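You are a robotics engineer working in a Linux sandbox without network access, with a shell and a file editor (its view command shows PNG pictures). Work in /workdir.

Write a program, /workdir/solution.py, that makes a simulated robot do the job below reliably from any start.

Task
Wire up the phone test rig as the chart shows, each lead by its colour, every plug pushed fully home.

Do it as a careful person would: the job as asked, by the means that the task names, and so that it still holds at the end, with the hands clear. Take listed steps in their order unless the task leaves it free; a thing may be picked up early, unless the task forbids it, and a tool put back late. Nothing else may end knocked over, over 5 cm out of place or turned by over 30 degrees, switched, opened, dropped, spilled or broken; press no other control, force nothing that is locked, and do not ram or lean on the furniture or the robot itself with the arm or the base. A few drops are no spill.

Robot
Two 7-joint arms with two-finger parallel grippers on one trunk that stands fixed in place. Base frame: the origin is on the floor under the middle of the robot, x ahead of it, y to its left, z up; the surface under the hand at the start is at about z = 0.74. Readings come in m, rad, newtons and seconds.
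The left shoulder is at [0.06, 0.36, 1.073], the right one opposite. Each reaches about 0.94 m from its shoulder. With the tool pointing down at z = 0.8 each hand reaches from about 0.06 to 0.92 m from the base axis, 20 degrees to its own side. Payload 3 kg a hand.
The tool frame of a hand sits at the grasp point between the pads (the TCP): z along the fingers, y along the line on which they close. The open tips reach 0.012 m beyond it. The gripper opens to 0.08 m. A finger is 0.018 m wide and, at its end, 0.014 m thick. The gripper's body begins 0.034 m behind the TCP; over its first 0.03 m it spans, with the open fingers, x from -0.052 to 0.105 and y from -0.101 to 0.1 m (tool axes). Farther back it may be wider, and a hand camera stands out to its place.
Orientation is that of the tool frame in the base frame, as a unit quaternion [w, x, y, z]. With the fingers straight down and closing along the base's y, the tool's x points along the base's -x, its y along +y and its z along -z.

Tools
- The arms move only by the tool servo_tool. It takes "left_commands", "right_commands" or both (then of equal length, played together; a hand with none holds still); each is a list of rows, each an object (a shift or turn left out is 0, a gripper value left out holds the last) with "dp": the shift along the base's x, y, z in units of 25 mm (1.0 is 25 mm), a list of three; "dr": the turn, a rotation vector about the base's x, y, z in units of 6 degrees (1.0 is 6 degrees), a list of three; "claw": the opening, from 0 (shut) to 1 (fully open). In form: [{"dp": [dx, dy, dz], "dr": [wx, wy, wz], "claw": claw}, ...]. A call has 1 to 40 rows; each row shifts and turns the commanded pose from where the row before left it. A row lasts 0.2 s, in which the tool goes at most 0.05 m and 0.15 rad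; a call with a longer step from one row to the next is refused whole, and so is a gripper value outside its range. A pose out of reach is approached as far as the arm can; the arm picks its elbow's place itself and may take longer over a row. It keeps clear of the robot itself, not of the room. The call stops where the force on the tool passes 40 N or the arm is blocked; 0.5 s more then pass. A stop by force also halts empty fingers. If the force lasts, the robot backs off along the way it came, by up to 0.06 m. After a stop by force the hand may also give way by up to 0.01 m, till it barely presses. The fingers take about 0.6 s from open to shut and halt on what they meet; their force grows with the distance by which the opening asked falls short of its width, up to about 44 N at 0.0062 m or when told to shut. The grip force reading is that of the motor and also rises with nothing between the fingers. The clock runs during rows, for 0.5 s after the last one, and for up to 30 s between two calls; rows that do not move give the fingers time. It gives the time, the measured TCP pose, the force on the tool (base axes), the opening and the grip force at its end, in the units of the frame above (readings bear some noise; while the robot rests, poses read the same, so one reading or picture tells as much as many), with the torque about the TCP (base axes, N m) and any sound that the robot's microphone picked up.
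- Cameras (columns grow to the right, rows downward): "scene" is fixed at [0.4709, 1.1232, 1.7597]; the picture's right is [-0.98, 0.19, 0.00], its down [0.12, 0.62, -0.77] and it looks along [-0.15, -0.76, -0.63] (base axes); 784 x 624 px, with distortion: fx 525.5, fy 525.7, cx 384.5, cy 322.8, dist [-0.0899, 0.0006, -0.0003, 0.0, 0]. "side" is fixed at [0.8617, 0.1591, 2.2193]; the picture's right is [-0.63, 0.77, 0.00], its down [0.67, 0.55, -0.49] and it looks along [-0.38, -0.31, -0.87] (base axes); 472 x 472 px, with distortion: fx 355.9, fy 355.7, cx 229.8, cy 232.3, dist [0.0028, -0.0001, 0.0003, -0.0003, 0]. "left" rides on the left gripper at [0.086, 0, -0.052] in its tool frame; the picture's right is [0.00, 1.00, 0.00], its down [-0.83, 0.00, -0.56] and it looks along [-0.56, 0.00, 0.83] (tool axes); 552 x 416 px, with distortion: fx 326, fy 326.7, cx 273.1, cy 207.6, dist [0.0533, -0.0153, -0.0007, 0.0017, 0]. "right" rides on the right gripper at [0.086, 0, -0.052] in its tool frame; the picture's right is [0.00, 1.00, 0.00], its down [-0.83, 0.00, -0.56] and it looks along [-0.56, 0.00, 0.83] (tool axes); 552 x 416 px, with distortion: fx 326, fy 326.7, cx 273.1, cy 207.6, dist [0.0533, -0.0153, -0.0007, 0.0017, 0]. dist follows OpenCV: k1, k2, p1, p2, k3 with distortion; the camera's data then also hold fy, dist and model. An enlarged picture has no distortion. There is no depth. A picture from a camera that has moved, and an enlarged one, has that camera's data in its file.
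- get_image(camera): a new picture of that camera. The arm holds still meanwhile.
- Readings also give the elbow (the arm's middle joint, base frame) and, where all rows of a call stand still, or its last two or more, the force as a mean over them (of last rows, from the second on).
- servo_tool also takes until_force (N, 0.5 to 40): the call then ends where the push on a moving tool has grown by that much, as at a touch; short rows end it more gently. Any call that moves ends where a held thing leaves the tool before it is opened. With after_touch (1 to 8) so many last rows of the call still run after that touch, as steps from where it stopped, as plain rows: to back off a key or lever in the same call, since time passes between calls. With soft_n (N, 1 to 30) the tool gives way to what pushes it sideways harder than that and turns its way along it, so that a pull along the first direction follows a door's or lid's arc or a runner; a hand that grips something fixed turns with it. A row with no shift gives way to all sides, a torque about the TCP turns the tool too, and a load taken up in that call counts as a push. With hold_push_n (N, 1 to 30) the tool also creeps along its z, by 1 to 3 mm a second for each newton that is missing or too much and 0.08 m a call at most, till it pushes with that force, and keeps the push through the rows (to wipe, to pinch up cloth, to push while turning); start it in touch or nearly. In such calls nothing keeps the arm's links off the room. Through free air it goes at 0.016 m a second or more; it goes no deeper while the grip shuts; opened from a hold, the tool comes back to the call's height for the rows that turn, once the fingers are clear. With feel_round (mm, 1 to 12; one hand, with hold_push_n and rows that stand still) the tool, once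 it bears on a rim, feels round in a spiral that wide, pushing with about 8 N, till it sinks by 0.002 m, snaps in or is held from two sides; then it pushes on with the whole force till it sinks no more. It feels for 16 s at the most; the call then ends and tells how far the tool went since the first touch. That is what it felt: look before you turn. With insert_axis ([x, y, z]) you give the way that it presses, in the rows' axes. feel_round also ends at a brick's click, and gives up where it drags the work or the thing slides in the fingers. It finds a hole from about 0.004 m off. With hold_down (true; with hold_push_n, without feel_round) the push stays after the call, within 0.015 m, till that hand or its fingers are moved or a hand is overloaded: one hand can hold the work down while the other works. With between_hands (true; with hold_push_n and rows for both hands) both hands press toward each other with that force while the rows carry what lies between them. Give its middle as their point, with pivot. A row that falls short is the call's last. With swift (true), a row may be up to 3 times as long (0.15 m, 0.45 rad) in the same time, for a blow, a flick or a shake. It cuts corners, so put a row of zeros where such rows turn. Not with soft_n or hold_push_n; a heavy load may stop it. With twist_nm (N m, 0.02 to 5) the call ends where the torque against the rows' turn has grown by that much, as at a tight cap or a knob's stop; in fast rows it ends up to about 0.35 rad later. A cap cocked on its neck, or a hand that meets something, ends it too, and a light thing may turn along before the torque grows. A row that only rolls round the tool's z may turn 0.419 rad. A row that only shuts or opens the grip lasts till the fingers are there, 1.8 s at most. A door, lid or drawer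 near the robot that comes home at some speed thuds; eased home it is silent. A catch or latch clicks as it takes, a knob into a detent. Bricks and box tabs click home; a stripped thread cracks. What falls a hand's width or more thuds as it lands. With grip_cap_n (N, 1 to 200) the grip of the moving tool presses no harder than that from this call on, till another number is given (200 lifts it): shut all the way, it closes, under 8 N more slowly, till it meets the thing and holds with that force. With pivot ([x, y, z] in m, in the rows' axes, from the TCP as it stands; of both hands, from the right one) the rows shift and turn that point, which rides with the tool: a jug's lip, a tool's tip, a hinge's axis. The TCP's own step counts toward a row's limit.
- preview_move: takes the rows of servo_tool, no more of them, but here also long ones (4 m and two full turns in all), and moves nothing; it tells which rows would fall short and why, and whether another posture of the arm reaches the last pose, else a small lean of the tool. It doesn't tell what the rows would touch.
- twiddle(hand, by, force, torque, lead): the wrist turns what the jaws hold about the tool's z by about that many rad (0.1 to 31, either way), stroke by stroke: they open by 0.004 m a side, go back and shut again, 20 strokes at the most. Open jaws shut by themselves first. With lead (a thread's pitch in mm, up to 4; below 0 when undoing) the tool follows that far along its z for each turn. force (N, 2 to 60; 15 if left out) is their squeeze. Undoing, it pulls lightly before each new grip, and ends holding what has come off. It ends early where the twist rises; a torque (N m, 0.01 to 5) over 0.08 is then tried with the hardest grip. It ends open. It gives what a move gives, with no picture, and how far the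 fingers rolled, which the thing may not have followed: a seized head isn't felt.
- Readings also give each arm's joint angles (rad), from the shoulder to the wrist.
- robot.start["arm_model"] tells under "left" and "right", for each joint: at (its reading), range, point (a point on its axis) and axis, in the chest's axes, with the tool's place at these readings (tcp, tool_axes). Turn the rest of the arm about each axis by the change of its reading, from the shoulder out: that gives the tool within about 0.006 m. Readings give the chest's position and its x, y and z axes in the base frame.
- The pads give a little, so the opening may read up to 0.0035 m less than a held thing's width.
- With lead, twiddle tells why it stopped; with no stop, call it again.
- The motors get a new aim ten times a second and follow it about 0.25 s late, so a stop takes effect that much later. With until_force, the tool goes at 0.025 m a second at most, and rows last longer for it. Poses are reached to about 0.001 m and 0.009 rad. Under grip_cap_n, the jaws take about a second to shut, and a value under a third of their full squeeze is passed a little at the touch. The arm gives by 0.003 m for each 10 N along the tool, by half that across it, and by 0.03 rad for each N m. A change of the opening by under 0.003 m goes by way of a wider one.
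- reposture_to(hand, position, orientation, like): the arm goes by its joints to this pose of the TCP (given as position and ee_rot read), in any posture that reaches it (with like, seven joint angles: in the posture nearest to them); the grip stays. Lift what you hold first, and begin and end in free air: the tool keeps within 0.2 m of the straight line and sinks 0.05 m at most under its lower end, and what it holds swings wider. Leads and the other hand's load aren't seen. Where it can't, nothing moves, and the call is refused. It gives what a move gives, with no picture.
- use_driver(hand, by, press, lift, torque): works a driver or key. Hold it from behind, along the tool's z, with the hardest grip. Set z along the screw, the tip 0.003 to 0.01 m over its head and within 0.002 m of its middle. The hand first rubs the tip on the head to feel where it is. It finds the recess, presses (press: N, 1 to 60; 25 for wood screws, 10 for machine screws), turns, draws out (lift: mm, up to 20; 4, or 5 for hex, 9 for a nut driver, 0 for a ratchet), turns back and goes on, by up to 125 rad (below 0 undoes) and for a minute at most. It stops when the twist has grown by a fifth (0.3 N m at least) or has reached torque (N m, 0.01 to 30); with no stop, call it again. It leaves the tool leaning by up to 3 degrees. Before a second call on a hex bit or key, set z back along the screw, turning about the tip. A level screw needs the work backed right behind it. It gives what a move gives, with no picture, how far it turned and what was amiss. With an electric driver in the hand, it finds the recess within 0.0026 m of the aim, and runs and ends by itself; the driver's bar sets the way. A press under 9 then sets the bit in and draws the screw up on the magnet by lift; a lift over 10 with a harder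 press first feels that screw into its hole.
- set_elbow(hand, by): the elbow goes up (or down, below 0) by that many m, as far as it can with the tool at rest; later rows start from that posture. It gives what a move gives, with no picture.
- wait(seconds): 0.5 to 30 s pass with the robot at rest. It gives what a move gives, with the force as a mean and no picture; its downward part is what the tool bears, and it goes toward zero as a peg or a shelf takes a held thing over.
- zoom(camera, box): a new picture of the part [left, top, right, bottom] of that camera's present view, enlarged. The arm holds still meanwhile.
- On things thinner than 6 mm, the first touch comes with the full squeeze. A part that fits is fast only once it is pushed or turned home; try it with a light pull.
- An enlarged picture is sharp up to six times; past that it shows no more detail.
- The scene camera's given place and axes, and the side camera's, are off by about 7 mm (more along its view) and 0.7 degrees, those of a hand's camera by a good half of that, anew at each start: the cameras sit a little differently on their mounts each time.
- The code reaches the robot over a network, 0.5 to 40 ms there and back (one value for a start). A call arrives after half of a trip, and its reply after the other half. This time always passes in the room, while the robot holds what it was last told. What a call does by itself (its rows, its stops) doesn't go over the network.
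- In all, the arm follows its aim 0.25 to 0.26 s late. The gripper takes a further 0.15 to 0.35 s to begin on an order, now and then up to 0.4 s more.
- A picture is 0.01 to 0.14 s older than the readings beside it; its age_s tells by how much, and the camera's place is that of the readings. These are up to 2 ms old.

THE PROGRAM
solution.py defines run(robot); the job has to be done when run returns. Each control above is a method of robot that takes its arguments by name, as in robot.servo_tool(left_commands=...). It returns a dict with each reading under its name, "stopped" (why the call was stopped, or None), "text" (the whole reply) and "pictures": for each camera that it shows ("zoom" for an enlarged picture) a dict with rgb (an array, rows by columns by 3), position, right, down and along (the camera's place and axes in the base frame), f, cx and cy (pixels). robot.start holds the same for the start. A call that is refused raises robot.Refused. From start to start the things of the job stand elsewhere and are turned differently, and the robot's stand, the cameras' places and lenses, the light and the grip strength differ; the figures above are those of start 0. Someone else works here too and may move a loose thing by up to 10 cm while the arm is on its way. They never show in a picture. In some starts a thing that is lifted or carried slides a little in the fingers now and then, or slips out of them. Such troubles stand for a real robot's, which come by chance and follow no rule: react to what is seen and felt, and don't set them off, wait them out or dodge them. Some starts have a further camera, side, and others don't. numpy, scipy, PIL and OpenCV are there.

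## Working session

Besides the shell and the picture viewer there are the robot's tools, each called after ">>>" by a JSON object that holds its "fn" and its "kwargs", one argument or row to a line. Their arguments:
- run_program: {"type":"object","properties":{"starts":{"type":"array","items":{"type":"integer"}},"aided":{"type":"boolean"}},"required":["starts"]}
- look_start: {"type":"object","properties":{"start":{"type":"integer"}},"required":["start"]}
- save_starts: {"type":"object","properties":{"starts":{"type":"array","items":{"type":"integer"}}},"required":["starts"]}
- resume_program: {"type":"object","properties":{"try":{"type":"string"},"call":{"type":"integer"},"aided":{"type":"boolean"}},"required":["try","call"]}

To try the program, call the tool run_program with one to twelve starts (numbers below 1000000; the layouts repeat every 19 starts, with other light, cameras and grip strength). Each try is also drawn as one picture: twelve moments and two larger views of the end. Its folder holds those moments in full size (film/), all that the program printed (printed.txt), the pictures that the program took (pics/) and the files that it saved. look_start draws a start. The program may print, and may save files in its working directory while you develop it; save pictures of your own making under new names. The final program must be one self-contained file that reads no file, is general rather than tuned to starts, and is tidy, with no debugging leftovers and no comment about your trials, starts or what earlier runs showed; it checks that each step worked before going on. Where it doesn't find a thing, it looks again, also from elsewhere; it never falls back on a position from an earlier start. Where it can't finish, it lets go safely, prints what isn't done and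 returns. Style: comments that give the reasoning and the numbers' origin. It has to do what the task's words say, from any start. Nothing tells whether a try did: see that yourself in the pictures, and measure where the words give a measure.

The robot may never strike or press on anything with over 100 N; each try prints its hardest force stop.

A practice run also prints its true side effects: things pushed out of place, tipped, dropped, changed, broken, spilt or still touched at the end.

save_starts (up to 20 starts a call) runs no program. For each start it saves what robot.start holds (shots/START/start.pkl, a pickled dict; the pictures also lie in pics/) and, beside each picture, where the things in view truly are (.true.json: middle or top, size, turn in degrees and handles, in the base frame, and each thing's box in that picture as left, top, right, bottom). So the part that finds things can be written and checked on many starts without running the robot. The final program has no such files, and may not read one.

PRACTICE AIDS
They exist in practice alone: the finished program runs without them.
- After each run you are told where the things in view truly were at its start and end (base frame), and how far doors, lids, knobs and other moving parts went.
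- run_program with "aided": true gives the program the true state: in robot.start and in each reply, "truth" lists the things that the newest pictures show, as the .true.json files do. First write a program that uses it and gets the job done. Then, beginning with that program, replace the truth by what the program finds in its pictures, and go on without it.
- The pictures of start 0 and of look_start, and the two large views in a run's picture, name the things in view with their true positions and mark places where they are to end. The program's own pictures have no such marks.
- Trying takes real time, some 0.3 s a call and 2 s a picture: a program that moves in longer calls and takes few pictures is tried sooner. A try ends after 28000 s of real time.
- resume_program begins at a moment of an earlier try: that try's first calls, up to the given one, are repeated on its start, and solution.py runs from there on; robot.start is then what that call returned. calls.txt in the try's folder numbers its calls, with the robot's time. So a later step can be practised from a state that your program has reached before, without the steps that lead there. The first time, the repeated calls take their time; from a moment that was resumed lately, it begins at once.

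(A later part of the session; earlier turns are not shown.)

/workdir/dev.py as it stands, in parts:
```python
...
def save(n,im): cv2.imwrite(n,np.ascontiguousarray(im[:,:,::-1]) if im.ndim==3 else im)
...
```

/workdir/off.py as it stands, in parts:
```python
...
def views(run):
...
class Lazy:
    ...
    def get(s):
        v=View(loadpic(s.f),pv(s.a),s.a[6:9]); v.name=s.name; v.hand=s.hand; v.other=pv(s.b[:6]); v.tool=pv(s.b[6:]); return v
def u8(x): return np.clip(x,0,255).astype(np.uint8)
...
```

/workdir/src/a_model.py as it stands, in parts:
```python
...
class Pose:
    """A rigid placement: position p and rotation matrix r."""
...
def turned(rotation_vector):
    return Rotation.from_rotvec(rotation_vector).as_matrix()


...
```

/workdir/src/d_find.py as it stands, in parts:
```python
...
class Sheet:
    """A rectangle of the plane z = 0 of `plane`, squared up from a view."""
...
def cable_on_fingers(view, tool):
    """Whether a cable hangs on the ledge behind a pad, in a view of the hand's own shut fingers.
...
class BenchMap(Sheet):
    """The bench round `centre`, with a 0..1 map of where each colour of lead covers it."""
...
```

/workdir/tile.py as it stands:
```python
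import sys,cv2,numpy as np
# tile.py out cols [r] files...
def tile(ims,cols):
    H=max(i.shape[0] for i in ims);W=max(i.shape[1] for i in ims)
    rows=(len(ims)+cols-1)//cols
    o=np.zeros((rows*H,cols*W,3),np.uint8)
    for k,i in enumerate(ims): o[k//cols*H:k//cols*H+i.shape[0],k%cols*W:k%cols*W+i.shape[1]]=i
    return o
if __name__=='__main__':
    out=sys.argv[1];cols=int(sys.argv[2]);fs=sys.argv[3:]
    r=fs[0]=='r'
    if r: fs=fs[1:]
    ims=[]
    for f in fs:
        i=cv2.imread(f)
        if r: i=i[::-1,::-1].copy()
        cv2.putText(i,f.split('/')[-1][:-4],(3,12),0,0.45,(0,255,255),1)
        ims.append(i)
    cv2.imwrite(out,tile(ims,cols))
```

View /workdir/v/a.png

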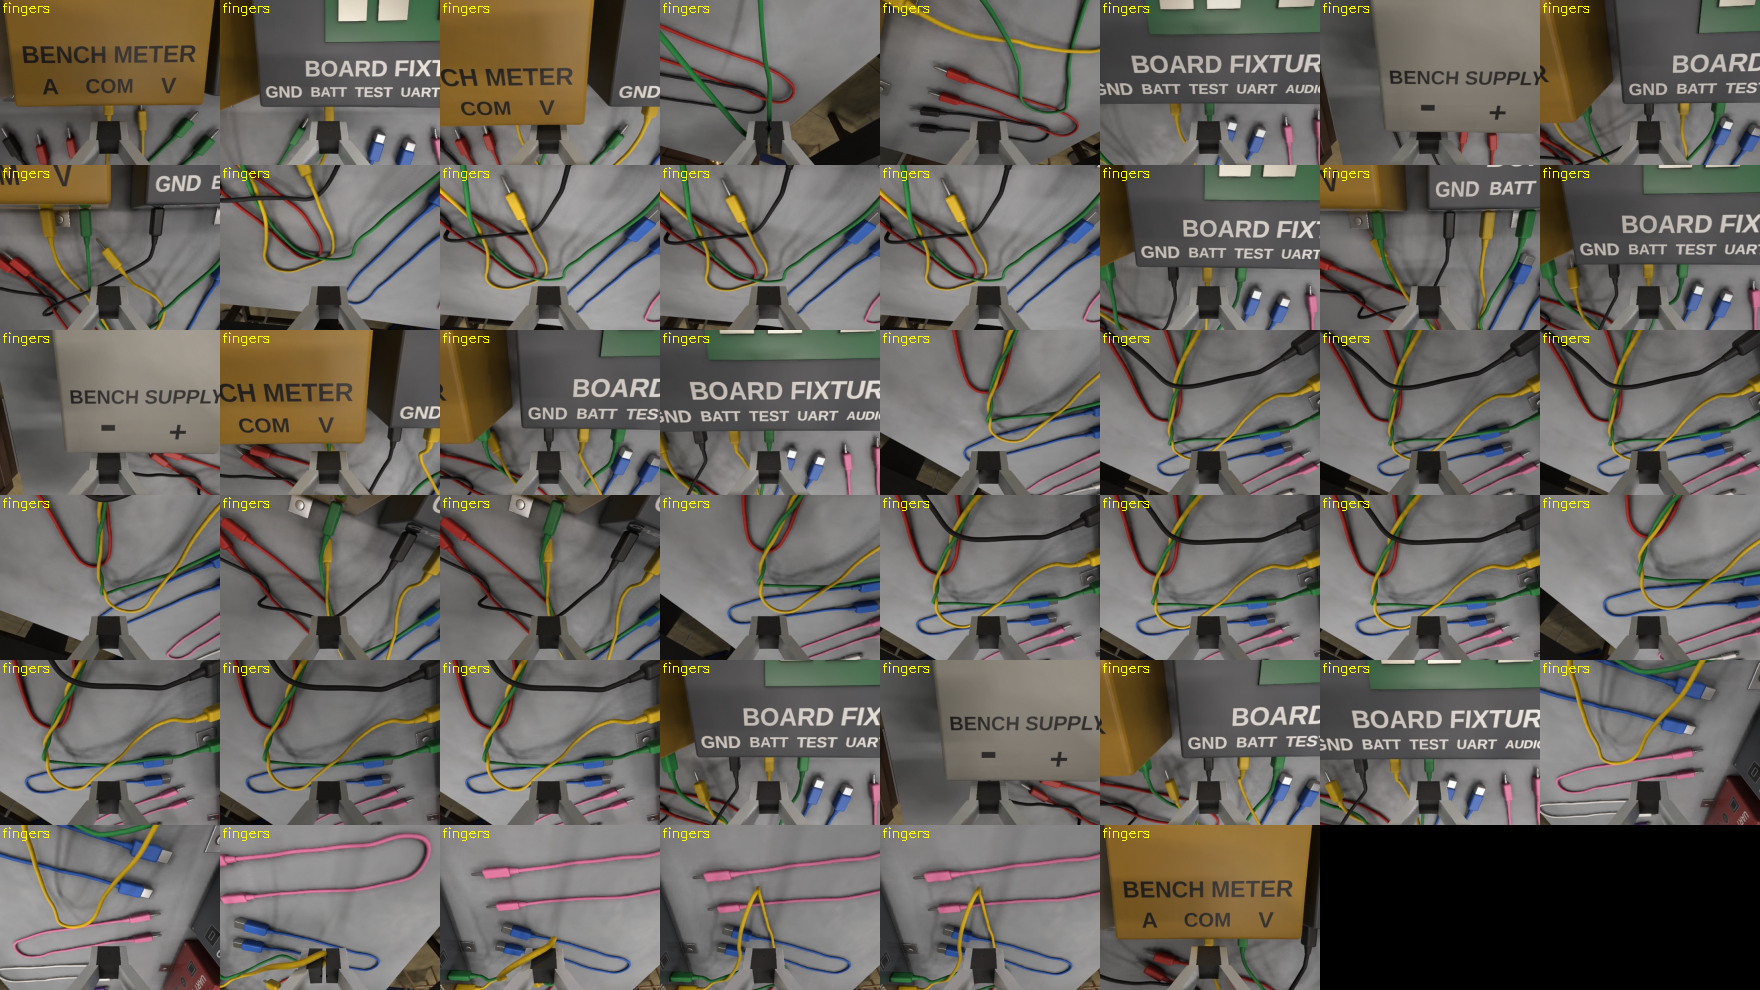

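```bash
cd /workdir; rm -f v/a.png; cat off.py; cat > t28.py <<'E'
from off import *
ims=[]; lo,hi=float(sys.argv[1]),float(sys.argv[2])
for run in sys.argv[3:]:
  last=None
  for k,l in enumerate([l for l in views(run) if l.tag.startswith(('exp','fing'))]):
    v=l.get(); cable_on_fingers(v,v.tool); val=cable_on_fingers.values
    if not lo<=val<hi or (last is not None and abs(val-last)<0.04): last=val; continue
    last=val
    plane=v.tool@Pose(0.009*X,turned(-np.pi/2*Y))
    s=Sheet(v,plane,(-0.022,-0.022),(0.022,0.022),0.0003)
    im=u8(s.rgb*1.4).copy(); cv2.putText(im,'%s:%d %.2f'%(run[-1],k,val),(2,12),0,.45,(255,255,0),1)
    ims.append(im)
print(len(ims)); save('v/a.png',tile(ims,12))
E
python3 t28.py 0.22 9 019_start0 019_start1 019_start2 019_start3
```

```text
# offline helpers
import glob,json,re,sys
for f in sorted(glob.glob('/workdir/src/[a-z]_*.py')): exec(compile(open(f).read(),f,'exec'))
def log(*a): print(*[np.round(v,4).tolist() if isinstance(v,(np.ndarray,float)) else v for v in a])
from dev import loadpic,save
from tile import tile
def pv(v): return Pose(v[:3],turned(v[3:6]))
def views(run):
    run=glob.glob(f'/workdir/runs/{run}')[0]
    L=[l for l in open(run+'/log.txt') if l.startswith(('VIEW','SHOT'))]
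    fs=[f for f in sorted(glob.glob(run+'/pics/*.png'),key=lambda f:int(f.split('/')[-1].split('_')[0])) if not f.split('/')[-1].startswith('000')]
    if not any(l.startswith('SHOT') for l in L): fs=fs[10:]
    out=[]
    for l,f in zip(L,fs):
        if l.startswith('SHOT'): continue
        a,b=[np.array(json.loads(x)) for x in re.findall(r'\[.*?\]',l)[:2]]
        out.append(Lazy(f,l.split()[2],a,b,l))
    return out
class Lazy:
    def __init__(s,f,hand,a,b,l): s.f,s.hand,s.a,s.b,s.l=f,hand,a,b,l; s.name=f.split('/')[-1][:-4]; s.tag=l.strip().split(']')[-1].strip()
    def get(s):
        v=View(loadpic(s.f),pv(s.a),s.a[6:9]); v.name=s.name; v.hand=s.hand; v.other=pv(s.b[:6]); v.tool=pv(s.b[6:]); return v
def u8(x): return np.clip(x,0,255).astype(np.uint8)
KIND_OF=dict(black=['banana'],red=['banana'],yellow=['banana'],green=['banana'],blue=['uart'],pink=['audio'],white=['usb-a','usb-c'],purple=['usb-a','usb-c'],orange=['barrel'])
def draw(m,found,sc=1):
    im=cv2.resize(u8(m.rgb*np.where(m.seen,1,.4)[...,None]),None,fx=sc,fy=sc,interpolation=cv2.INTER_CUBIC)
    for p in found:
        w=KINDS[p.kind].width/2; t=.014+KINDS[p.kind].tip
        q=placed([*p.place,p.heading],np.array([[-.014,-w],[.014,-w],[.014,0],[t,0],[.014,0],[.014,w],[-.014,w]]))[0]
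        px=topx(m,q,sc)
        cv2.polylines(im,[(px*8).astype(np.int32)],True,(0,255,255),1,cv2.LINE_AA,3)
        cv2.putText(im,'%d'%(p.score*100),tuple(int(v) for v in px[0]+[0,12]),0,.4,(255,255,0),1)
    return im
def topx(m,q,sc=1): return (((m.corner-q)/m.step+.5)*sc-.5)[...,::-1]
53
```

View /workdir/v/a.png

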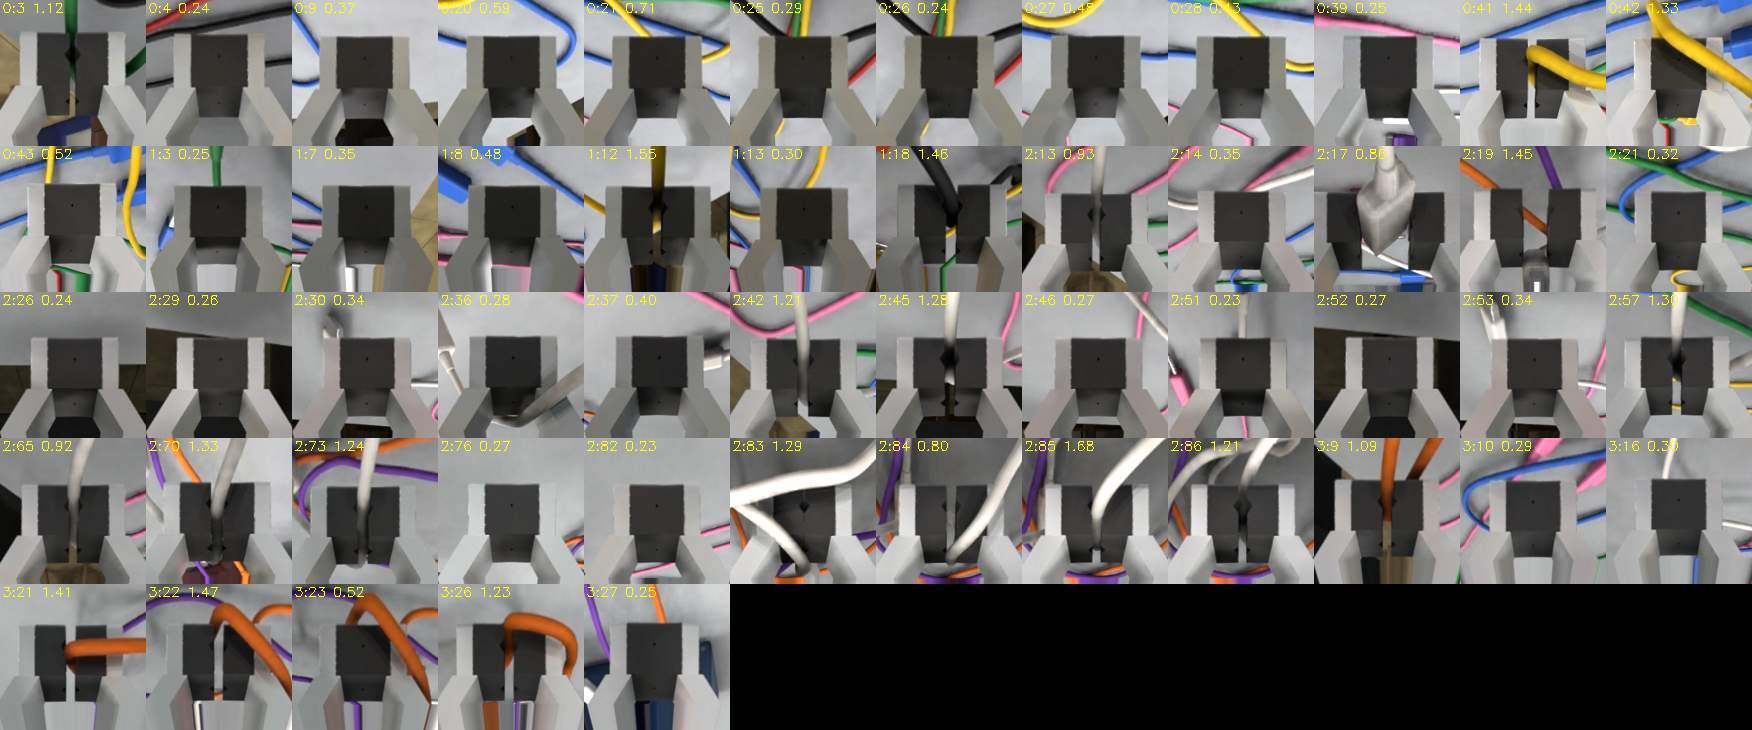

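```bash
cd /workdir; grep -h "^INSERT\|^CHECK\|^RIG\|^FRAME\|^CAL" runs/019_start0/log.txt | cut -c1-170 | head -40; cat src/c_arms.py
```

```text
FRAME [0.7105, 0.3439, 0.7395] 0.003 0.1216
INSERT METER COM left 18 off [0.5, 0.4, 0.3] drift [0.0, 0.0, 0.0] ['snap'] 87.8
INSERT FIXTURE BATT left 18 off [-0.1, 0.1, 0.3] drift [0.2, 0.2, 0.1] ['snap'] 133.5
INSERT METER V left 18 off [0.1, 0.0, 1.4] drift [0.1, 0.1, 0.2] ['snap'] 184.9
INSERT FIXTURE TEST left 18 off [-0.5, -0.4, 0.2] drift [0.1, 0.1, 0.7] ['snap'] 299.4
INSERT SUPPLY - left 18 off [0.4, -0.3, 1.1] drift [-0.1, -0.1, 0.5] ['snap'] 349.1
INSERT FIXTURE GND left 18 off [-0.2, 0.3, 1.4] drift [0.1, -0.2, 0.7] ['snap'] 411.9
INSERT FIXTURE BATT left 18 off [-0.0, -0.3, 0.9] drift [-0.0, 0.0, 1.0] ['snap'] 615.6
INSERT FIXTURE BATT left 18 off [0.2, 0.1, 0.7] drift [-0.0, -0.1, 1.0] ['snap'] 701.2
CHECK SUPPLY - black 0.61 [4.3, -0.2, 1.1]
CHECK METER V green 0.59 [3.8, -1.5, 0.0]
CHECK FIXTURE GND black 0.65 [3.3, -1.5, 0.0]
CHECK FIXTURE BATT yellow 0.63 [-0.2, 0.0, 0.6]
CHECK FIXTURE TEST green 0.62 [4.2, -0.5, -0.6]
INSERT SUPPLY - left 18 off [0.5, -0.1, 0.6] drift [0.1, -0.0, 0.9] ['snap'] 739.4
INSERT METER V left 18 off [0.1, -0.4, 0.8] drift [0.2, -0.1, 0.7] ['snap'] 777.4
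INSERT FIXTURE GND left 18 off [-0.1, -0.7, 1.6] drift [0.2, -0.2, 0.8] ['snap'] 809.0
INSERT FIXTURE TEST left 18 off [-0.4, 0.1, 0.3] drift [0.1, -0.4, 1.1] ['snap'] 844.5
INSERT FIXTURE BATT left 18 off [0.0, 0.1, 0.9] drift [-0.1, -0.2, 0.8] ['snap'] 1416.6
CHECK SUPPLY - black 0.61 [4.8, -0.2, 0.3]
CHECK METER V green 0.63 [0.0, -0.2, 1.1]
CHECK FIXTURE GND black 0.62 [4.0, -0.8, 0.3]
CHECK FIXTURE BATT yellow 0.63 [0.0, 0.0, 0.9]
CHECK FIXTURE TEST green 0.62 [4.3, -0.5, -0.6]
INSERT SUPPLY - left 18 off [0.5, -0.1, 0.3] drift [-0.1, -0.1, 0.8] ['snap'] 1461.2
INSERT FIXTURE GND left 18 off [-2.5, 0.2, 2.4] drift [0.2, -0.1, 0.6] [] 1499.5
INSERT FIXTURE GND left 28 off [-0.5, 0.3, 2.2] drift [0.2, -0.1, 0.6] ['snap'] 1509.4
INSERT FIXTURE TEST left 18 off [-0.8, 0.1, 1.3] drift [-0.1, 0.1, 1.2] ['snap'] 1542.1
INSERT METER COM left 18 off [0.8, -0.2, 0.6] drift [-0.4, 0.1, 1.3] ['snap'] 1801.7
CHECK SUPPLY - black 0.63 [4.7, -0.5, 0.0]
CHECK METER COM yellow 0.58 [3.8, 0.2, -1.1]
CHECK METER V green 0.65 [-0.2, -0.3, 0.9]
CHECK FIXTURE GND black 0.62 [3.7, -0.5, -0.3]
CHECK FIXTURE BATT yellow 0.6 [3.0, 0.0, 0.0]
CHECK FIXTURE TEST green 0.6 [4.2, -0.5, -0.6]
# ---------------------------------------------------------------------------------------------
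# The arms and their cameras
# ---------------------------------------------------------------------------------------------

HANDS = ("left", "right")
SIDE = {"left": 1, "right": -1}
OTHER = {"left": "right", "right": "left"}
CAMERA_PLACE = np.array([0.086, 0.0, -0.052])   # in the tool frame, from the data sheet
CAMERA_LEAN = np.radians(34)                    # of its line of sight toward the fingers
FULL_OPENING = 0.08
SHOULDERS = {"left": np.array([0.06, 0.36]), "right": np.array([0.06, -0.36])}      # in the base frame
# From the arm model: the wrist is 0.207 m behind the TCP. Nearer to the shoulder than the least
# span the arm folds onto itself, and at the greatest it is almost straight.
WRIST = np.array([0.0, 0.0, -0.207])
LEAST_SPAN, GREATEST_SPAN = 0.335, 0.75


def camera_at(place, rotation):
    """The tool pose that puts the hand's camera at `place`."""
    return Pose(place - rotation @ CAMERA_PLACE, rotation)


def looking_at(target, distance, heading, dip, lift=0.0, roll=0.0):
    """A camera-behind pose that sees `target` from `dip` above it, `lift` off the picture's middle."""
    sight = turned(heading * Z) @ turned(dip * Y) @ X
    return camera_at(target - distance * sight,
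                     turned(roll * sight) @ camera_behind(heading, np.pi / 2 - dip - CAMERA_LEAN - lift))


def wrist_turn(hand, heading):
    """A heading as the hand's last joint counts it: the wrist cannot turn past about 110 degrees inward."""
    middle = SIDE[hand] * np.radians(70)
    return middle + wrap(heading - middle)


def waypoints(hand, start, end, shares):
    """Poses along the straight way between two, with the heading changing the way the wrist can."""
    headings = np.interp(shares, (0, 1), [wrist_turn(hand, pose.heading) for pose in (start, end)])
    start, end = (Pose(pose.p, turned(-pose.heading * Z) @ pose.r) for pose in (start, end))
    poses = [start.toward(end, share) for share in shares]
    return [Pose(pose.p, turned(heading * Z) @ pose.r) for pose, heading in zip(poses, headings)]


def steps_between(poses):
    return [(b.p - a.p, a.turn_to(b)) for a, b in zip(poses, poses[1:])]


class Arms:
    """Moves both hands and takes their pictures, all in the bench frame."""

    def __init__(self, robot):
        self.robot, self.reading = robot, robot.start
        self.frame = Pose()
        self.mount_errors = {hand: Pose() for hand in HANDS}
        self.casts = {hand: np.ones(3) for hand in HANDS}
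        # Rows are relative to the pose last commanded, so that is kept (in the base frame).
        self.aims = {hand: self.pose(hand) for hand in HANDS}
        self.sounds = []

    def pose(self, hand):
        w, x, y, z = self.reading[hand + "_ee_rot"]
        rotation = Rotation.from_quat([x, y, z, w]).as_matrix()
        return self.frame.inverse() @ Pose(self.reading[hand + "_position"], rotation)

    def width(self, hand):
        return self.reading[hand + "_width"]

    def force(self, hand):
        return np.array(self.reading[hand + "_contact_force"]) @ self.frame.r

    def listen(self, reply):
        self.sounds += str(reply.get("heard") or "").replace(",", " ").split()

    def servo(self, rows, **options):
        """Play rows for one or both hands. Returns why the robot stopped early, or None."""
        count = max(map(len, rows.values()))
        for first in range(0, count, 40):
            self.reading = self.robot.servo_tool(
                **{hand + "_commands": (own + [{}] * count)[:count][first:first + 40]
                   for hand, own in rows.items()}, **options)
            self.listen(self.reading)
            self.calls += 1  #DBG
            for hand in rows: log('   .', self.calls, self.reading['time'], hand[0], self.pose(hand).p, 'e', ((self.frame @ self.pose(hand)).p - self.aims[hand].p).round(4) * 1e3, 'F', self.force(hand).round(1), 'w', self.width(hand), 'q', np.round(self.reading[hand + '_joint angles'], 1), self.reading.get('heard') or '', (self.reading['stopped'] or '')[:150])  #DBG
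            stopped = self.reading["stopped"] or ("out of reach" if "out of reach" in self.reading["text"] else None)
            if stopped or "hold_push_n" in options:
                if not self.reading["stopped"] and stopped: log('NOTE out of reach')  #DBG
                self.aims.update({hand: self.frame @ self.pose(hand) for hand in rows})
                return stopped
        return None
    calls, frame_known, tag = 0, None, ''  #DBG

    def move(self, paths, pace=0.045, openings=None, **options):
        """Take the named hands through their lists of poses in step, at most `pace` m a row."""
        rows = {hand: [] for hand in paths}
        for hand in paths:
            # About half of the servo's error outlasts a move; that half is made up for in the next.
            self.aims[hand] = self.aims[hand].toward(self.frame @ self.pose(hand), 0.5)
        for poses in zip(*paths.values()):
            legs = {hand: (hand, self.aims[hand], self.frame @ pose) for hand, pose in zip(paths, poses)}
            # The servo allows 0.05 m and 0.15 rad a row.
            needed = max(10 * max(np.linalg.norm(shift) / pace, np.linalg.norm(turn) / 0.14) for leg in legs.values()
                         for shift, turn in steps_between(waypoints(*leg, np.linspace(0, 1, 11))))
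            middles = np.arange(int(needed) + 3) + 0.5
            speeds = np.minimum(2, np.minimum(middles, middles[::-1]))      # ease in and out
            for hand, leg in legs.items():
                rows[hand] += [{"dp": list(shift / 0.025), "dr": list(np.degrees(turn) / 6)} for shift, turn
                               in steps_between(waypoints(*leg, np.r_[0, speeds.cumsum() / speeds.sum()]))]
                self.aims[hand] = leg[2]
        for hand, opening in (openings or {}).items():
            rows[hand][0]["claw"] = opening / FULL_OPENING
        return self.servo(rows, **options)

    def settle(self, hand, pose):
        """Correct a pose till it is as good as the servo makes it."""
        for _ in range(3):
            if np.linalg.norm(self.pose(hand).p - pose.p) < 0.0008:
                break
            self.move({hand: [pose]})
        if np.linalg.norm(self.pose(hand).p - pose.p) > 0.003 or np.linalg.norm(self.pose(hand).turn_to(pose)) > 0.06:
            raise Trouble(f"the {hand} hand cannot reach the pose")

    def inward(self, hand, place):
        """The angle by which the arm swings toward the robot's middle to reach `place`."""
        x, y = self.frame.apply(place)[:2] - SHOULDERS[hand]
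        return -SIDE[hand] * np.arctan2(y, x)

    def span(self, hand, pose):
        """How far the wrist is from the shoulder, seen from above, with the tool at `pose`."""
        return np.linalg.norm((self.frame @ pose).apply(WRIST)[:2] - SHOULDERS[hand])

    def mind_elbows(self):
        """Keep the elbows swung out by about 45 degrees; both hands must be in free air.

        With an elbow straight up, work this near the robot takes the shoulder and the wrist
        through their dead points (joints 2 and 6 at zero), and the arm twists round.
        """
        for hand in HANDS:
            pose, joints = self.frame @ self.pose(hand), self.reading[hand + "_joint angles"]
            inward = self.inward(hand, self.pose(hand).p)
            outward = np.array([np.sin(inward), SIDE[hand] * np.cos(inward)])
            swing = (self.reading[hand + "_elbow"][:2] - SHOULDERS[hand]) @ outward
            if not (0.10 < swing < 0.27 and min(joints[1], joints[5]) > 0.1):
                last = SIDE[hand] * wrist_turn(hand, pose.heading) + inward - 2.3
                try:
                    self.reading = self.robot.reposture_to(
                        hand=hand, position=self.reading[hand + "_position"], orientation=self.reading[hand + "_ee_rot"],
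                        like=[inward - 1.4, 0.8, 1.4, 2.4, -1.2, 0.8, last])
                except self.robot.Refused:
                    log('NOTE refused')  #DBG
                    continue        # the servo manages in most postures
                self.aims[hand] = self.frame @ self.pose(hand)
                log('ELBOW', hand, swing, np.round(joints, 1), np.round(self.reading[hand + "_joint angles"], 1), self.reading['time'])  #DBG

    def set_fingers(self, hand, opening):
        # The gripper begins up to 0.75 s late and needs up to 0.6 s.
        self.servo({hand: [{"claw": opening / FULL_OPENING}, {}, {}]})

    def picture(self, hand, box=None):
        self.calls += 1  #DBG
        if self.frame_known is None: log('SHOT')  #DBG
        reply = self.robot.zoom(camera=hand, box=box) if box else self.robot.get_image(camera=hand)
        self.listen(reply)
        if reply.get("heard"): log('NOTE heard in picture', reply["heard"])  #DBG
        return reply["pictures"]["zoom" if box else hand]

    def camera_pose(self, hand, picture):
        return self.frame.inverse() @ stated_camera_pose(picture) @ self.mount_errors[hand]

    def look(self, hand, target=None, zoom=1):
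        """A view from the hand's camera: the whole picture, or the part round `target` enlarged."""
        box = None
        if target is not None:
            whole = View(self.robot.start["pictures"][hand], self.pose(hand) @ self.mounts[hand])
            size = np.array(whole.rgb.shape[1::-1])
            corner = np.clip(whole.project(target) - size / zoom / 2, 0, size - size / zoom)
            box = [int(v) for v in (*corner, *(corner + size / zoom))]
        picture = self.picture(hand, box)
        view = View(picture, self.camera_pose(hand, picture), self.casts[hand])
        view.name = '%03d_%s' % (self.calls, hand if box is None else 'zoom')  #DBG
        log('VIEW', view.name, hand, np.r_[view.pose.p, Rotation.from_matrix(view.pose.r).as_rotvec(), self.casts[hand]].round(6).tolist(), np.r_[self.pose(OTHER[hand]).p, Rotation.from_matrix(self.pose(OTHER[hand]).r).as_rotvec(), self.pose(hand).p, Rotation.from_matrix(self.pose(hand).r).as_rotvec()].round(6).tolist(), self.tag)  #DBG
        return view

    def find_rig(self):
        """Find the instruments, then calibrate both cameras on their sockets."""
        pictures = self.robot.start["pictures"]
        stated = {hand: self.pose(hand).inverse() @ stated_camera_pose(pictures[hand]) for hand in HANDS}
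        self.frame = rough_rig_place([View(pictures[hand], stated_camera_pose(pictures[hand]),
                                           colour_cast(pictures[hand])) for hand in HANDS])
        self.mind_elbows()
        # Far, near, steep and slanting views keep the twelve mounting errors apart.
        shots = {hand: [] for hand in HANDS}
        for distance, *angles in ((0.36, 0, 35, 0), (0.22, 32, 37, 0), (0.20, 0, 55, 10),
                                  (0.21, 0, 33, 0), (0.22, -32, 37, 0)):
            self.move({hand: [looking_at([0, y, SOCKET_Z], distance, *np.radians(angles))]
                       for hand, y in zip(HANDS, (-0.13, -0.62))})
            for hand in HANDS:
                shots[hand].append(self.picture(hand))
        self.frame, self.mount_errors, miss = calibrate(shots, self.frame)
        self.frame_known = True  #DBG
        log('FRAME', self.frame.p, self.frame.heading, miss * 1e3)  #DBG
        self.mounts = {hand: stated[hand] @ self.mount_errors[hand] for hand in HANDS}
        self.casts = {hand: np.median([colour_cast(p) for p in shots[hand]], 0) for hand in HANDS}
```

```bash
cd /workdir; rm -f v/a.png; cat t24.py; python3 - <<'E'
from off import *
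V=[l for l in views('019_start0') if l.tag.startswith('close -0.0280')]
ims=[]
for l in V[:3]:
    v=l.get(); a=[float(x) for x in l.tag.split()[1:]]
    m=BenchMap(v,v.tool,0.08,a[:2],a[2],0.0005,a[3])
    ims.append(cv2.resize(u8(v.rgb),None,fx=1,fy=1)); ims.append(cv2.resize(u8(m.rgb),(552,416)))
save('v/a.png',tile(ims,2))
E
```

```text
from off import *
# t24.py run... : last inspection views + last three overviews
ims=[]
for run in sys.argv[1:]:
    V=views(run)
    c=[l for l in V if l.tag.startswith('close')][-6:]
    for l in c:
        im=cv2.resize(cv2.imread(l.f)[...,::-1][:300],(400,218),interpolation=cv2.INTER_AREA).copy(); cv2.putText(im,run,(2,212),0,.45,(255,255,0),1); ims.append(im)
save('v/a.png',tile(ims,3))
```

View /workdir/v/a.png

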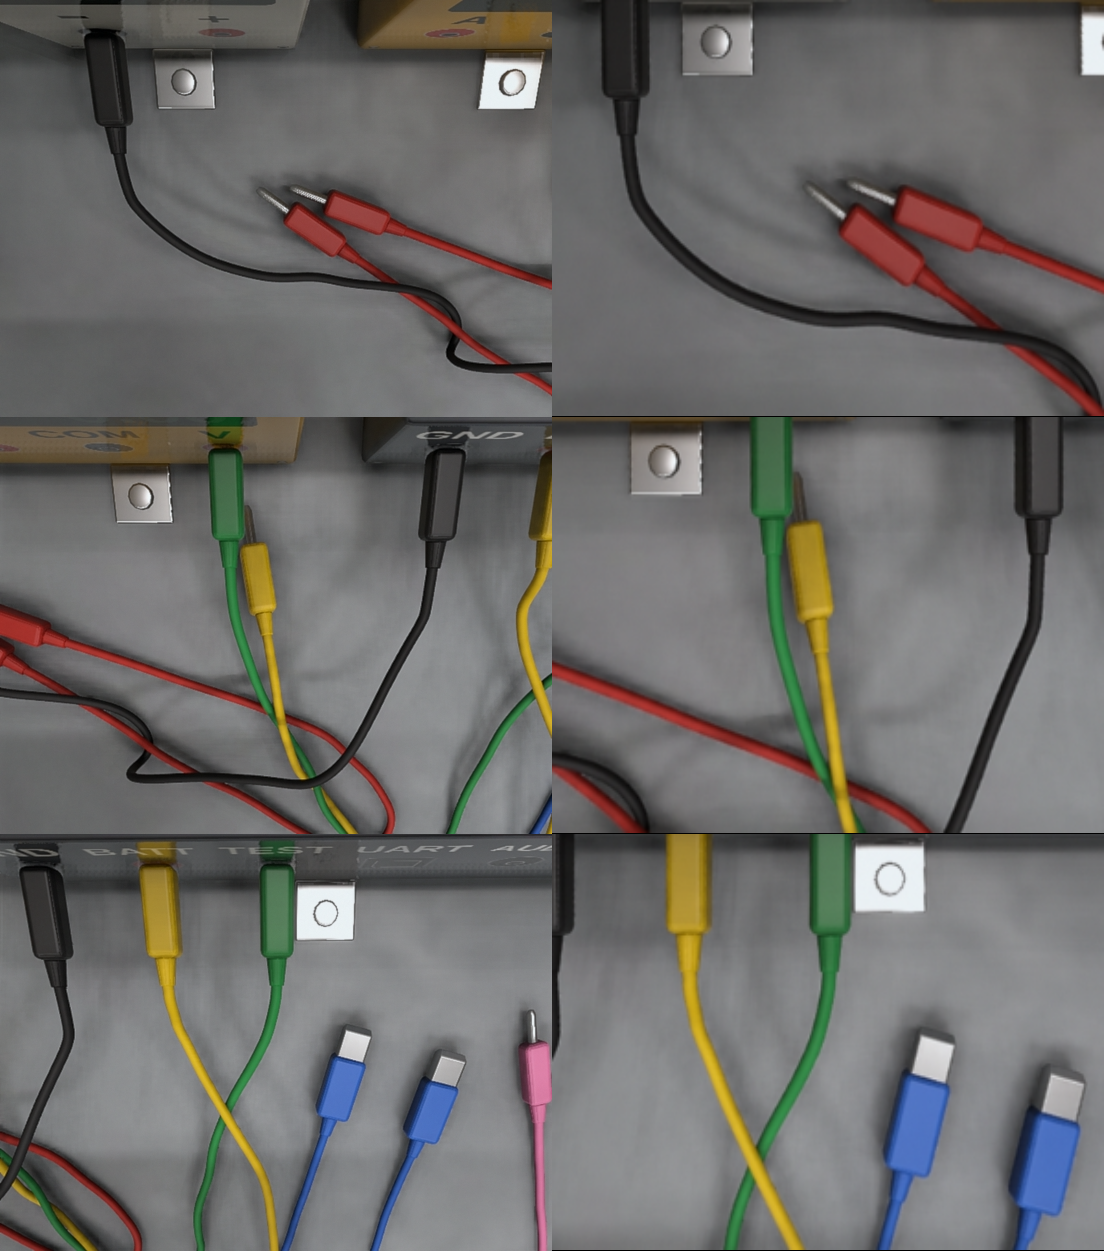

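```bash
cd /workdir; rm -f v/a.png; cat sh.py; grep -n "^=====\|^FOUND\|^CLOSE\|^TROUBLE" runs/019_start2/log.txt | sed -n '30,75p' | cut -c1-190
```

```text
from off import *
# sh.py run_start:t[:t...] ... : the last overview (or close map with c) before each time, with the logged plans drawn
ims=[]
for spec in sys.argv[1:]:
  run,*ts=spec.split(':')
  L=open(f'runs/{run}/log.txt').read().splitlines()
  V=views(run); idx=[i for i,l in enumerate(L) if l.startswith('VIEW')]
  T=[];t=0
  for l in L:
      if l.startswith('   .'): t=float(l.split()[2])
      T.append(t)
  for tt in ts:
    kind='close' if tt.endswith('c') else 'side' if tt.endswith('s') else 'over'; tt=float(tt.rstrip('cs'))
    c=[(i,v) for i,v in zip(idx,V) if v.tag.startswith(kind)]
    i,l=([x for x in c if T[x[0]]>=tt] or c[-1:])[0]
    v=l.get()
    if kind=='side':
        im=cv2.resize(u8(v.rgb*1.15),(400,300),interpolation=cv2.INTER_AREA)
    else:
        cy=v.pose.p[1]; s=0.001; x0=0.02; 
        if kind=='close': cen=np.array(l.tag.split()[1:3],float); s=0.0004; x0=cen[0]+0.06; cy=cen[1]
        im=u8(v.sample(v.rgb,grid([x0,cy+200*s,0.005],-s*X,-s*Y,300,400),cv2.BORDER_CONSTANT)*1.15)
        px=lambda p:(int((cy-p[1])/s+200),int((x0-p[0])/s))
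        for j in range(i+1,len(L)):
            if L[j].startswith('====='): break
            if L[j].startswith('PULL'):
                a,b=[json.loads(x) for x in re.findall(r'\[.*?\]',L[j])]
                cv2.arrowedLine(im,px(a),px(b),(255,0,255),1,tipLength=.1); cv2.circle(im,px(a),4,(255,0,255),1)
            if L[j].startswith('CLOSE'):
                cv2.circle(im,px(json.loads(re.findall(r'\[.*?\]',L[j])[0])),3,(0,255,255),1)
    cv2.putText(im,'%s t%d'%(run[4:],T[i]),(2,296),0,.45,(255,255,0),1); ims.append(im)
save('v/a.png',tile(ims,min(4,len(ims))))
326:===== purple 3 400.6
330:FOUND purple [(0.85, [-0.058, -0.619], 23, 'usb-c'), (0.62, [-0.104, -0.682], 30, 'usb-a')]
334:CLOSE purple 0.8039 [-0.1044, -0.6818] 30.4775 HUB 2 grip (0.2, 0.025, 30, 20) False 
358:===== purple 1 443.3
362:FOUND purple [(0.85, [-0.052, -0.613], 19, 'usb-c')]
366:CLOSE purple 0.879 [-0.0518, -0.6135] 19.9217 PROGRAMMER USB grip (13.1, 0.0245, 10, 20) False HIGH
387:TROUBLE a move of the right hand ended early: stopped in row 8 (right hand): the force on the tool changed by as much as was asked; the commanded pose now lies on the row's line, as far 
393:===== purple 2 478.9
397:FOUND purple [(0.83, [-0.061, -0.593], 26, 'usb-c')]
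401:CLOSE purple 0.8827 [-0.0607, -0.5933] 26.4668 PROGRAMMER USB grip (2.8, 0.021, 26, 20) False 
427:===== drop 0 0
442:===== white 1 543.9
446:FOUND white [(0.37, [-0.046, -0.58], 26, 'usb-a')]
450:CLOSE white 0.2584 [-0.0446, -0.581] 21.589 HUB 1 grip (14.5, 0.0318, 2, 20) False HIGH
527:===== white 2 669.0
531:FOUND white [(0.68, [-0.118, -0.591], 52, 'usb-a')]
535:CLOSE white 0.7848 [-0.1124, -0.5883] 51.5451 HUB 1 grip (6.1, 0.0356, -96, 0) False 
544:TROUBLE the fingers closed to 0.0083 m on the white plug
564:===== white 3 714.7
568:FOUND white [(0.82, [-0.099, -0.605], 66, 'usb-a')]
572:CLOSE white 0.5941 [-0.0929, -0.603] 63.0118 HUB 1 grip (5.1, 0.025, 63, 28) True 
580:TROUBLE the fingers closed to 0.0087 m on the white plug
600:===== white 4 759.9
604:FOUND white [(0.68, [-0.096, -0.634], 34, 'usb-a')]
609:CLOSE white 0.6037 [-0.091, -0.6304] 34.0107 HUB 1 grip (4.9, 0.021, 34, 20) False 
685:===== white 5 876.6
704:FOUND white [(0.47, [-0.137, -0.543], 6, 'usb-a')]
708:CLOSE white 0.3656 [-0.1361, -0.5424] 8.1685 HUB 1 grip (0.0, 0.025, 8, 20) False 
715:TROUBLE the fingers closed to 0.0085 m on the white plug
721:===== white 6 918.6
740:FOUND white [(0.41, [-0.137, -0.542], 11, 'usb-a')]
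744:CLOSE white 0.3669 [-0.1358, -0.5409] 13.6115 HUB 1 grip (0.0, 0.025, 14, 20) False 
770:===== white 7 969.5
771:===== lift FIXTURE_USB 969.5
814:===== white 8 1051.4
836:FOUND white [(0.26, [-0.181, -0.576], 9, 'usb-a')]
840:CLOSE white 0.277 [-0.1784, -0.576] 11.5107 HUB 1 grip (0.2, 0.025, 12, 20) False 
850:TROUBLE the fingers closed to 0.0086 m on the white plug
856:===== white 9 1095.4
875:FOUND white []
957:===== white 10 1240.8
979:FOUND white [(0.32, [-0.218, -0.579], -4, 'usb-a')]
983:CLOSE white 0.3722 [-0.2187, -0.579] -5.3992 HUB 1 grip (0.0, 0.025, -5, 20) False 
991:TROUBLE the fingers closed to 0.0084 m on the white plug
997:===== white 11 1280.5
1019:FOUND white [(0.3, [-0.216, -0.58], -11, 'usb-a')]
```

```bash
cd /workdir; cat src/a_model.py | sed -n 1,152p
```

```text
"""Wire up the phone test rig as its chart shows.

The two hand cameras are first calibrated on the rig's own sockets. Then, plug by plug: one hand
finds the plug from above and picks it up, the other hand's camera measures from the side how it
sits in the fingers, and the plug is felt into its socket until it snaps home.

Places are in the bench frame (metres): the origin lies on the bench under the leftmost socket, x
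points into the instruments, y to the left and z up. Loose plugs therefore have x < 0.
"""
from collections import Counter, namedtuple
from contextlib import suppress
from itertools import accumulate, product

import cv2
import numpy as np
from scipy.optimize import least_squares
from scipy.spatial.transform import Rotation
import pickle  #DBG
LOG = []  #DBG
def log(*a):  #DBG
    if not LOG: LOG.append(open('log.txt', 'w'))  #DBG
    print(*[np.round(v, 4).tolist() if isinstance(v, (np.ndarray, float)) else v for v in a], file=LOG[0], flush=True)  #DBG

# ---------------------------------------------------------------------------------------------
# The equipment. Sizes are the parts' own, measured in calibrated close-up pictures.
# ---------------------------------------------------------------------------------------------

BENCH_Z = 0.74          # the bench top in the base frame, as the robot's data sheet gives it
SOCKET_PITCH = 0.038
SOCKET_Z = 0.036
BOX_MARGIN = 0.025      # a case reaches this far beyond its outer sockets
BOX_DEPTH = 0.15

# Name, height, distance from the previous socket to its first one, and its sockets.
INSTRUMENTS = [
    ("SUPPLY", 0.102, 0.0, [("-", "banana"), ("+", "banana")]),
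    ("METER", 0.093, 0.073, [("A", "banana"), ("COM", "banana"), ("V", "banana")]),
    ("FIXTURE", 0.070, 0.072, [("GND", "banana"), ("BATT", "banana"), ("TEST", "banana"),
                               ("UART", "uart"), ("AUDIO", "audio"), ("USB", "usb-c")]),
    ("PROGRAMMER", 0.070, 0.068, [("UART", "uart"), ("AUDIO", "audio"), ("USB", "usb-c"),
                                  ("12V", "barrel")]),
    ("HUB", 0.070, 0.065, [("1", "usb-a"), ("2", "usb-a"), ("12V", "barrel")]),
]

# Width and height of the moulded body, length of the metal tip, and the half sizes of the inner
# outline printed round the socket (one number for a circle).
Kind = namedtuple("Kind", "width height tip outline")
KINDS = {
    "banana": Kind(0.011, 0.011, 0.016, (0.0029,)),
    "audio": Kind(0.010, 0.010, 0.014, (0.0027,)),
    "barrel": Kind(0.011, 0.011, 0.0095, (0.0037,)),
    "uart": Kind(0.015, 0.012, 0.013, (0.0068, 0.005)),
    "usb-c": Kind(0.012, 0.007, 0.0065, (0.0052, 0.0024)),
    "usb-a": Kind(0.016, 0.008, 0.010, (0.007, 0.0032)),
}
BODY_LENGTH = 0.028     # of every plug
BOOT_LENGTH = 0.009     # the tapered strain relief behind the body
CABLE_LENGTH = 0.40

# Hue (degrees) and saturation of the coloured leads once the grey bench is balanced to neutral.
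HUES = {"pink": (337, 0.40), "red": (2, 0.62), "orange": (23, 0.70), "yellow": (45, 0.70),
        "green": (132, 0.52), "blue": (220, 0.65), "purple": (268, 0.48)}
COLOURS = list(HUES) + ["black", "white"]
CASE_COLOURS = {"METER": "yellow", "PROGRAMMER": "red", "HUB": "blue"}

Socket = namedtuple("Socket", "name kind place")


def lay_out_rig():
    """The sockets from left to right, and each instrument's case as (low corner, high corner)."""
    sockets, cases, y = [], {}, 0.0
    for box, height, gap, ports in INSTRUMENTS:
        first = y - gap
        for i, (label, kind) in enumerate(ports):
            y = first - i * SOCKET_PITCH
            sockets.append(Socket(f"{box} {label}", kind, np.array([0.0, y, SOCKET_Z])))
        cases[box] = (np.array([0.0, y - BOX_MARGIN, 0.0]),
                      np.array([BOX_DEPTH, first + BOX_MARGIN, height]))
    return sockets, cases


SOCKETS, CASES = lay_out_rig()
X, Y, Z = np.eye(3)


class Trouble(Exception):
    """A step did not work; the message says what was seen or felt."""


class Blocked(Trouble):
    """A lead cannot be reached for now without disturbing others."""


# ---------------------------------------------------------------------------------------------
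# Poses
# ---------------------------------------------------------------------------------------------

class Pose:
    """A rigid placement: position p and rotation matrix r."""

    def __init__(self, p=(0, 0, 0), r=np.eye(3)):
        self.p, self.r = np.array(p, float), np.array(r, float)

    def __matmul__(self, other):
        return Pose(self.apply(other.p), self.r @ other.r)

    def apply(self, points):
        return np.asarray(points) @ self.r.T + self.p

    def inverse(self):
        return Pose(-self.r.T @ self.p, self.r.T)

    def shifted(self, by):
        return Pose(self.p + by, self.r)

    def turn_to(self, other):
        return Rotation.from_matrix(other.r @ self.r.T).as_rotvec()

    def toward(self, other, share):
        return Pose(self.p + share * (other.p - self.p), turned(share * self.turn_to(other)) @ self.r)

    @property
    def heading(self):
        return np.arctan2(self.r[1, 0], self.r[0, 0])


def turned(rotation_vector):
    return Rotation.from_rotvec(rotation_vector).as_matrix()


def unit(v):
    return v / np.linalg.norm(v, axis=-1, keepdims=True)


def wrap(angle):
    return (angle + np.pi) % (2 * np.pi) - np.pi


def camera_behind(heading, tilt):
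    """Fingers down but for `tilt` toward `heading`; the camera trails and looks that way."""
    return turned(heading * Z) @ turned(-tilt * Y) @ np.diag([-1.0, 1.0, -1.0])


def camera_ahead(heading, tilt):
    """The same with the hand turned round, so that the tilt lifts the camera over the cases."""
    return camera_behind(heading + np.pi, -tilt)


def ramp(value, low, high):
    return np.clip((value - low) / (high - low), 0, 1)
```

```bash
cd /workdir; rm -f v/a.png; python3 sh.py 019_start2:544:544c:670:670c:715c:760c:877:877c:1052:1052c:1096:1241:1281c:2400:2833:3332
```

```text
(no output)
```

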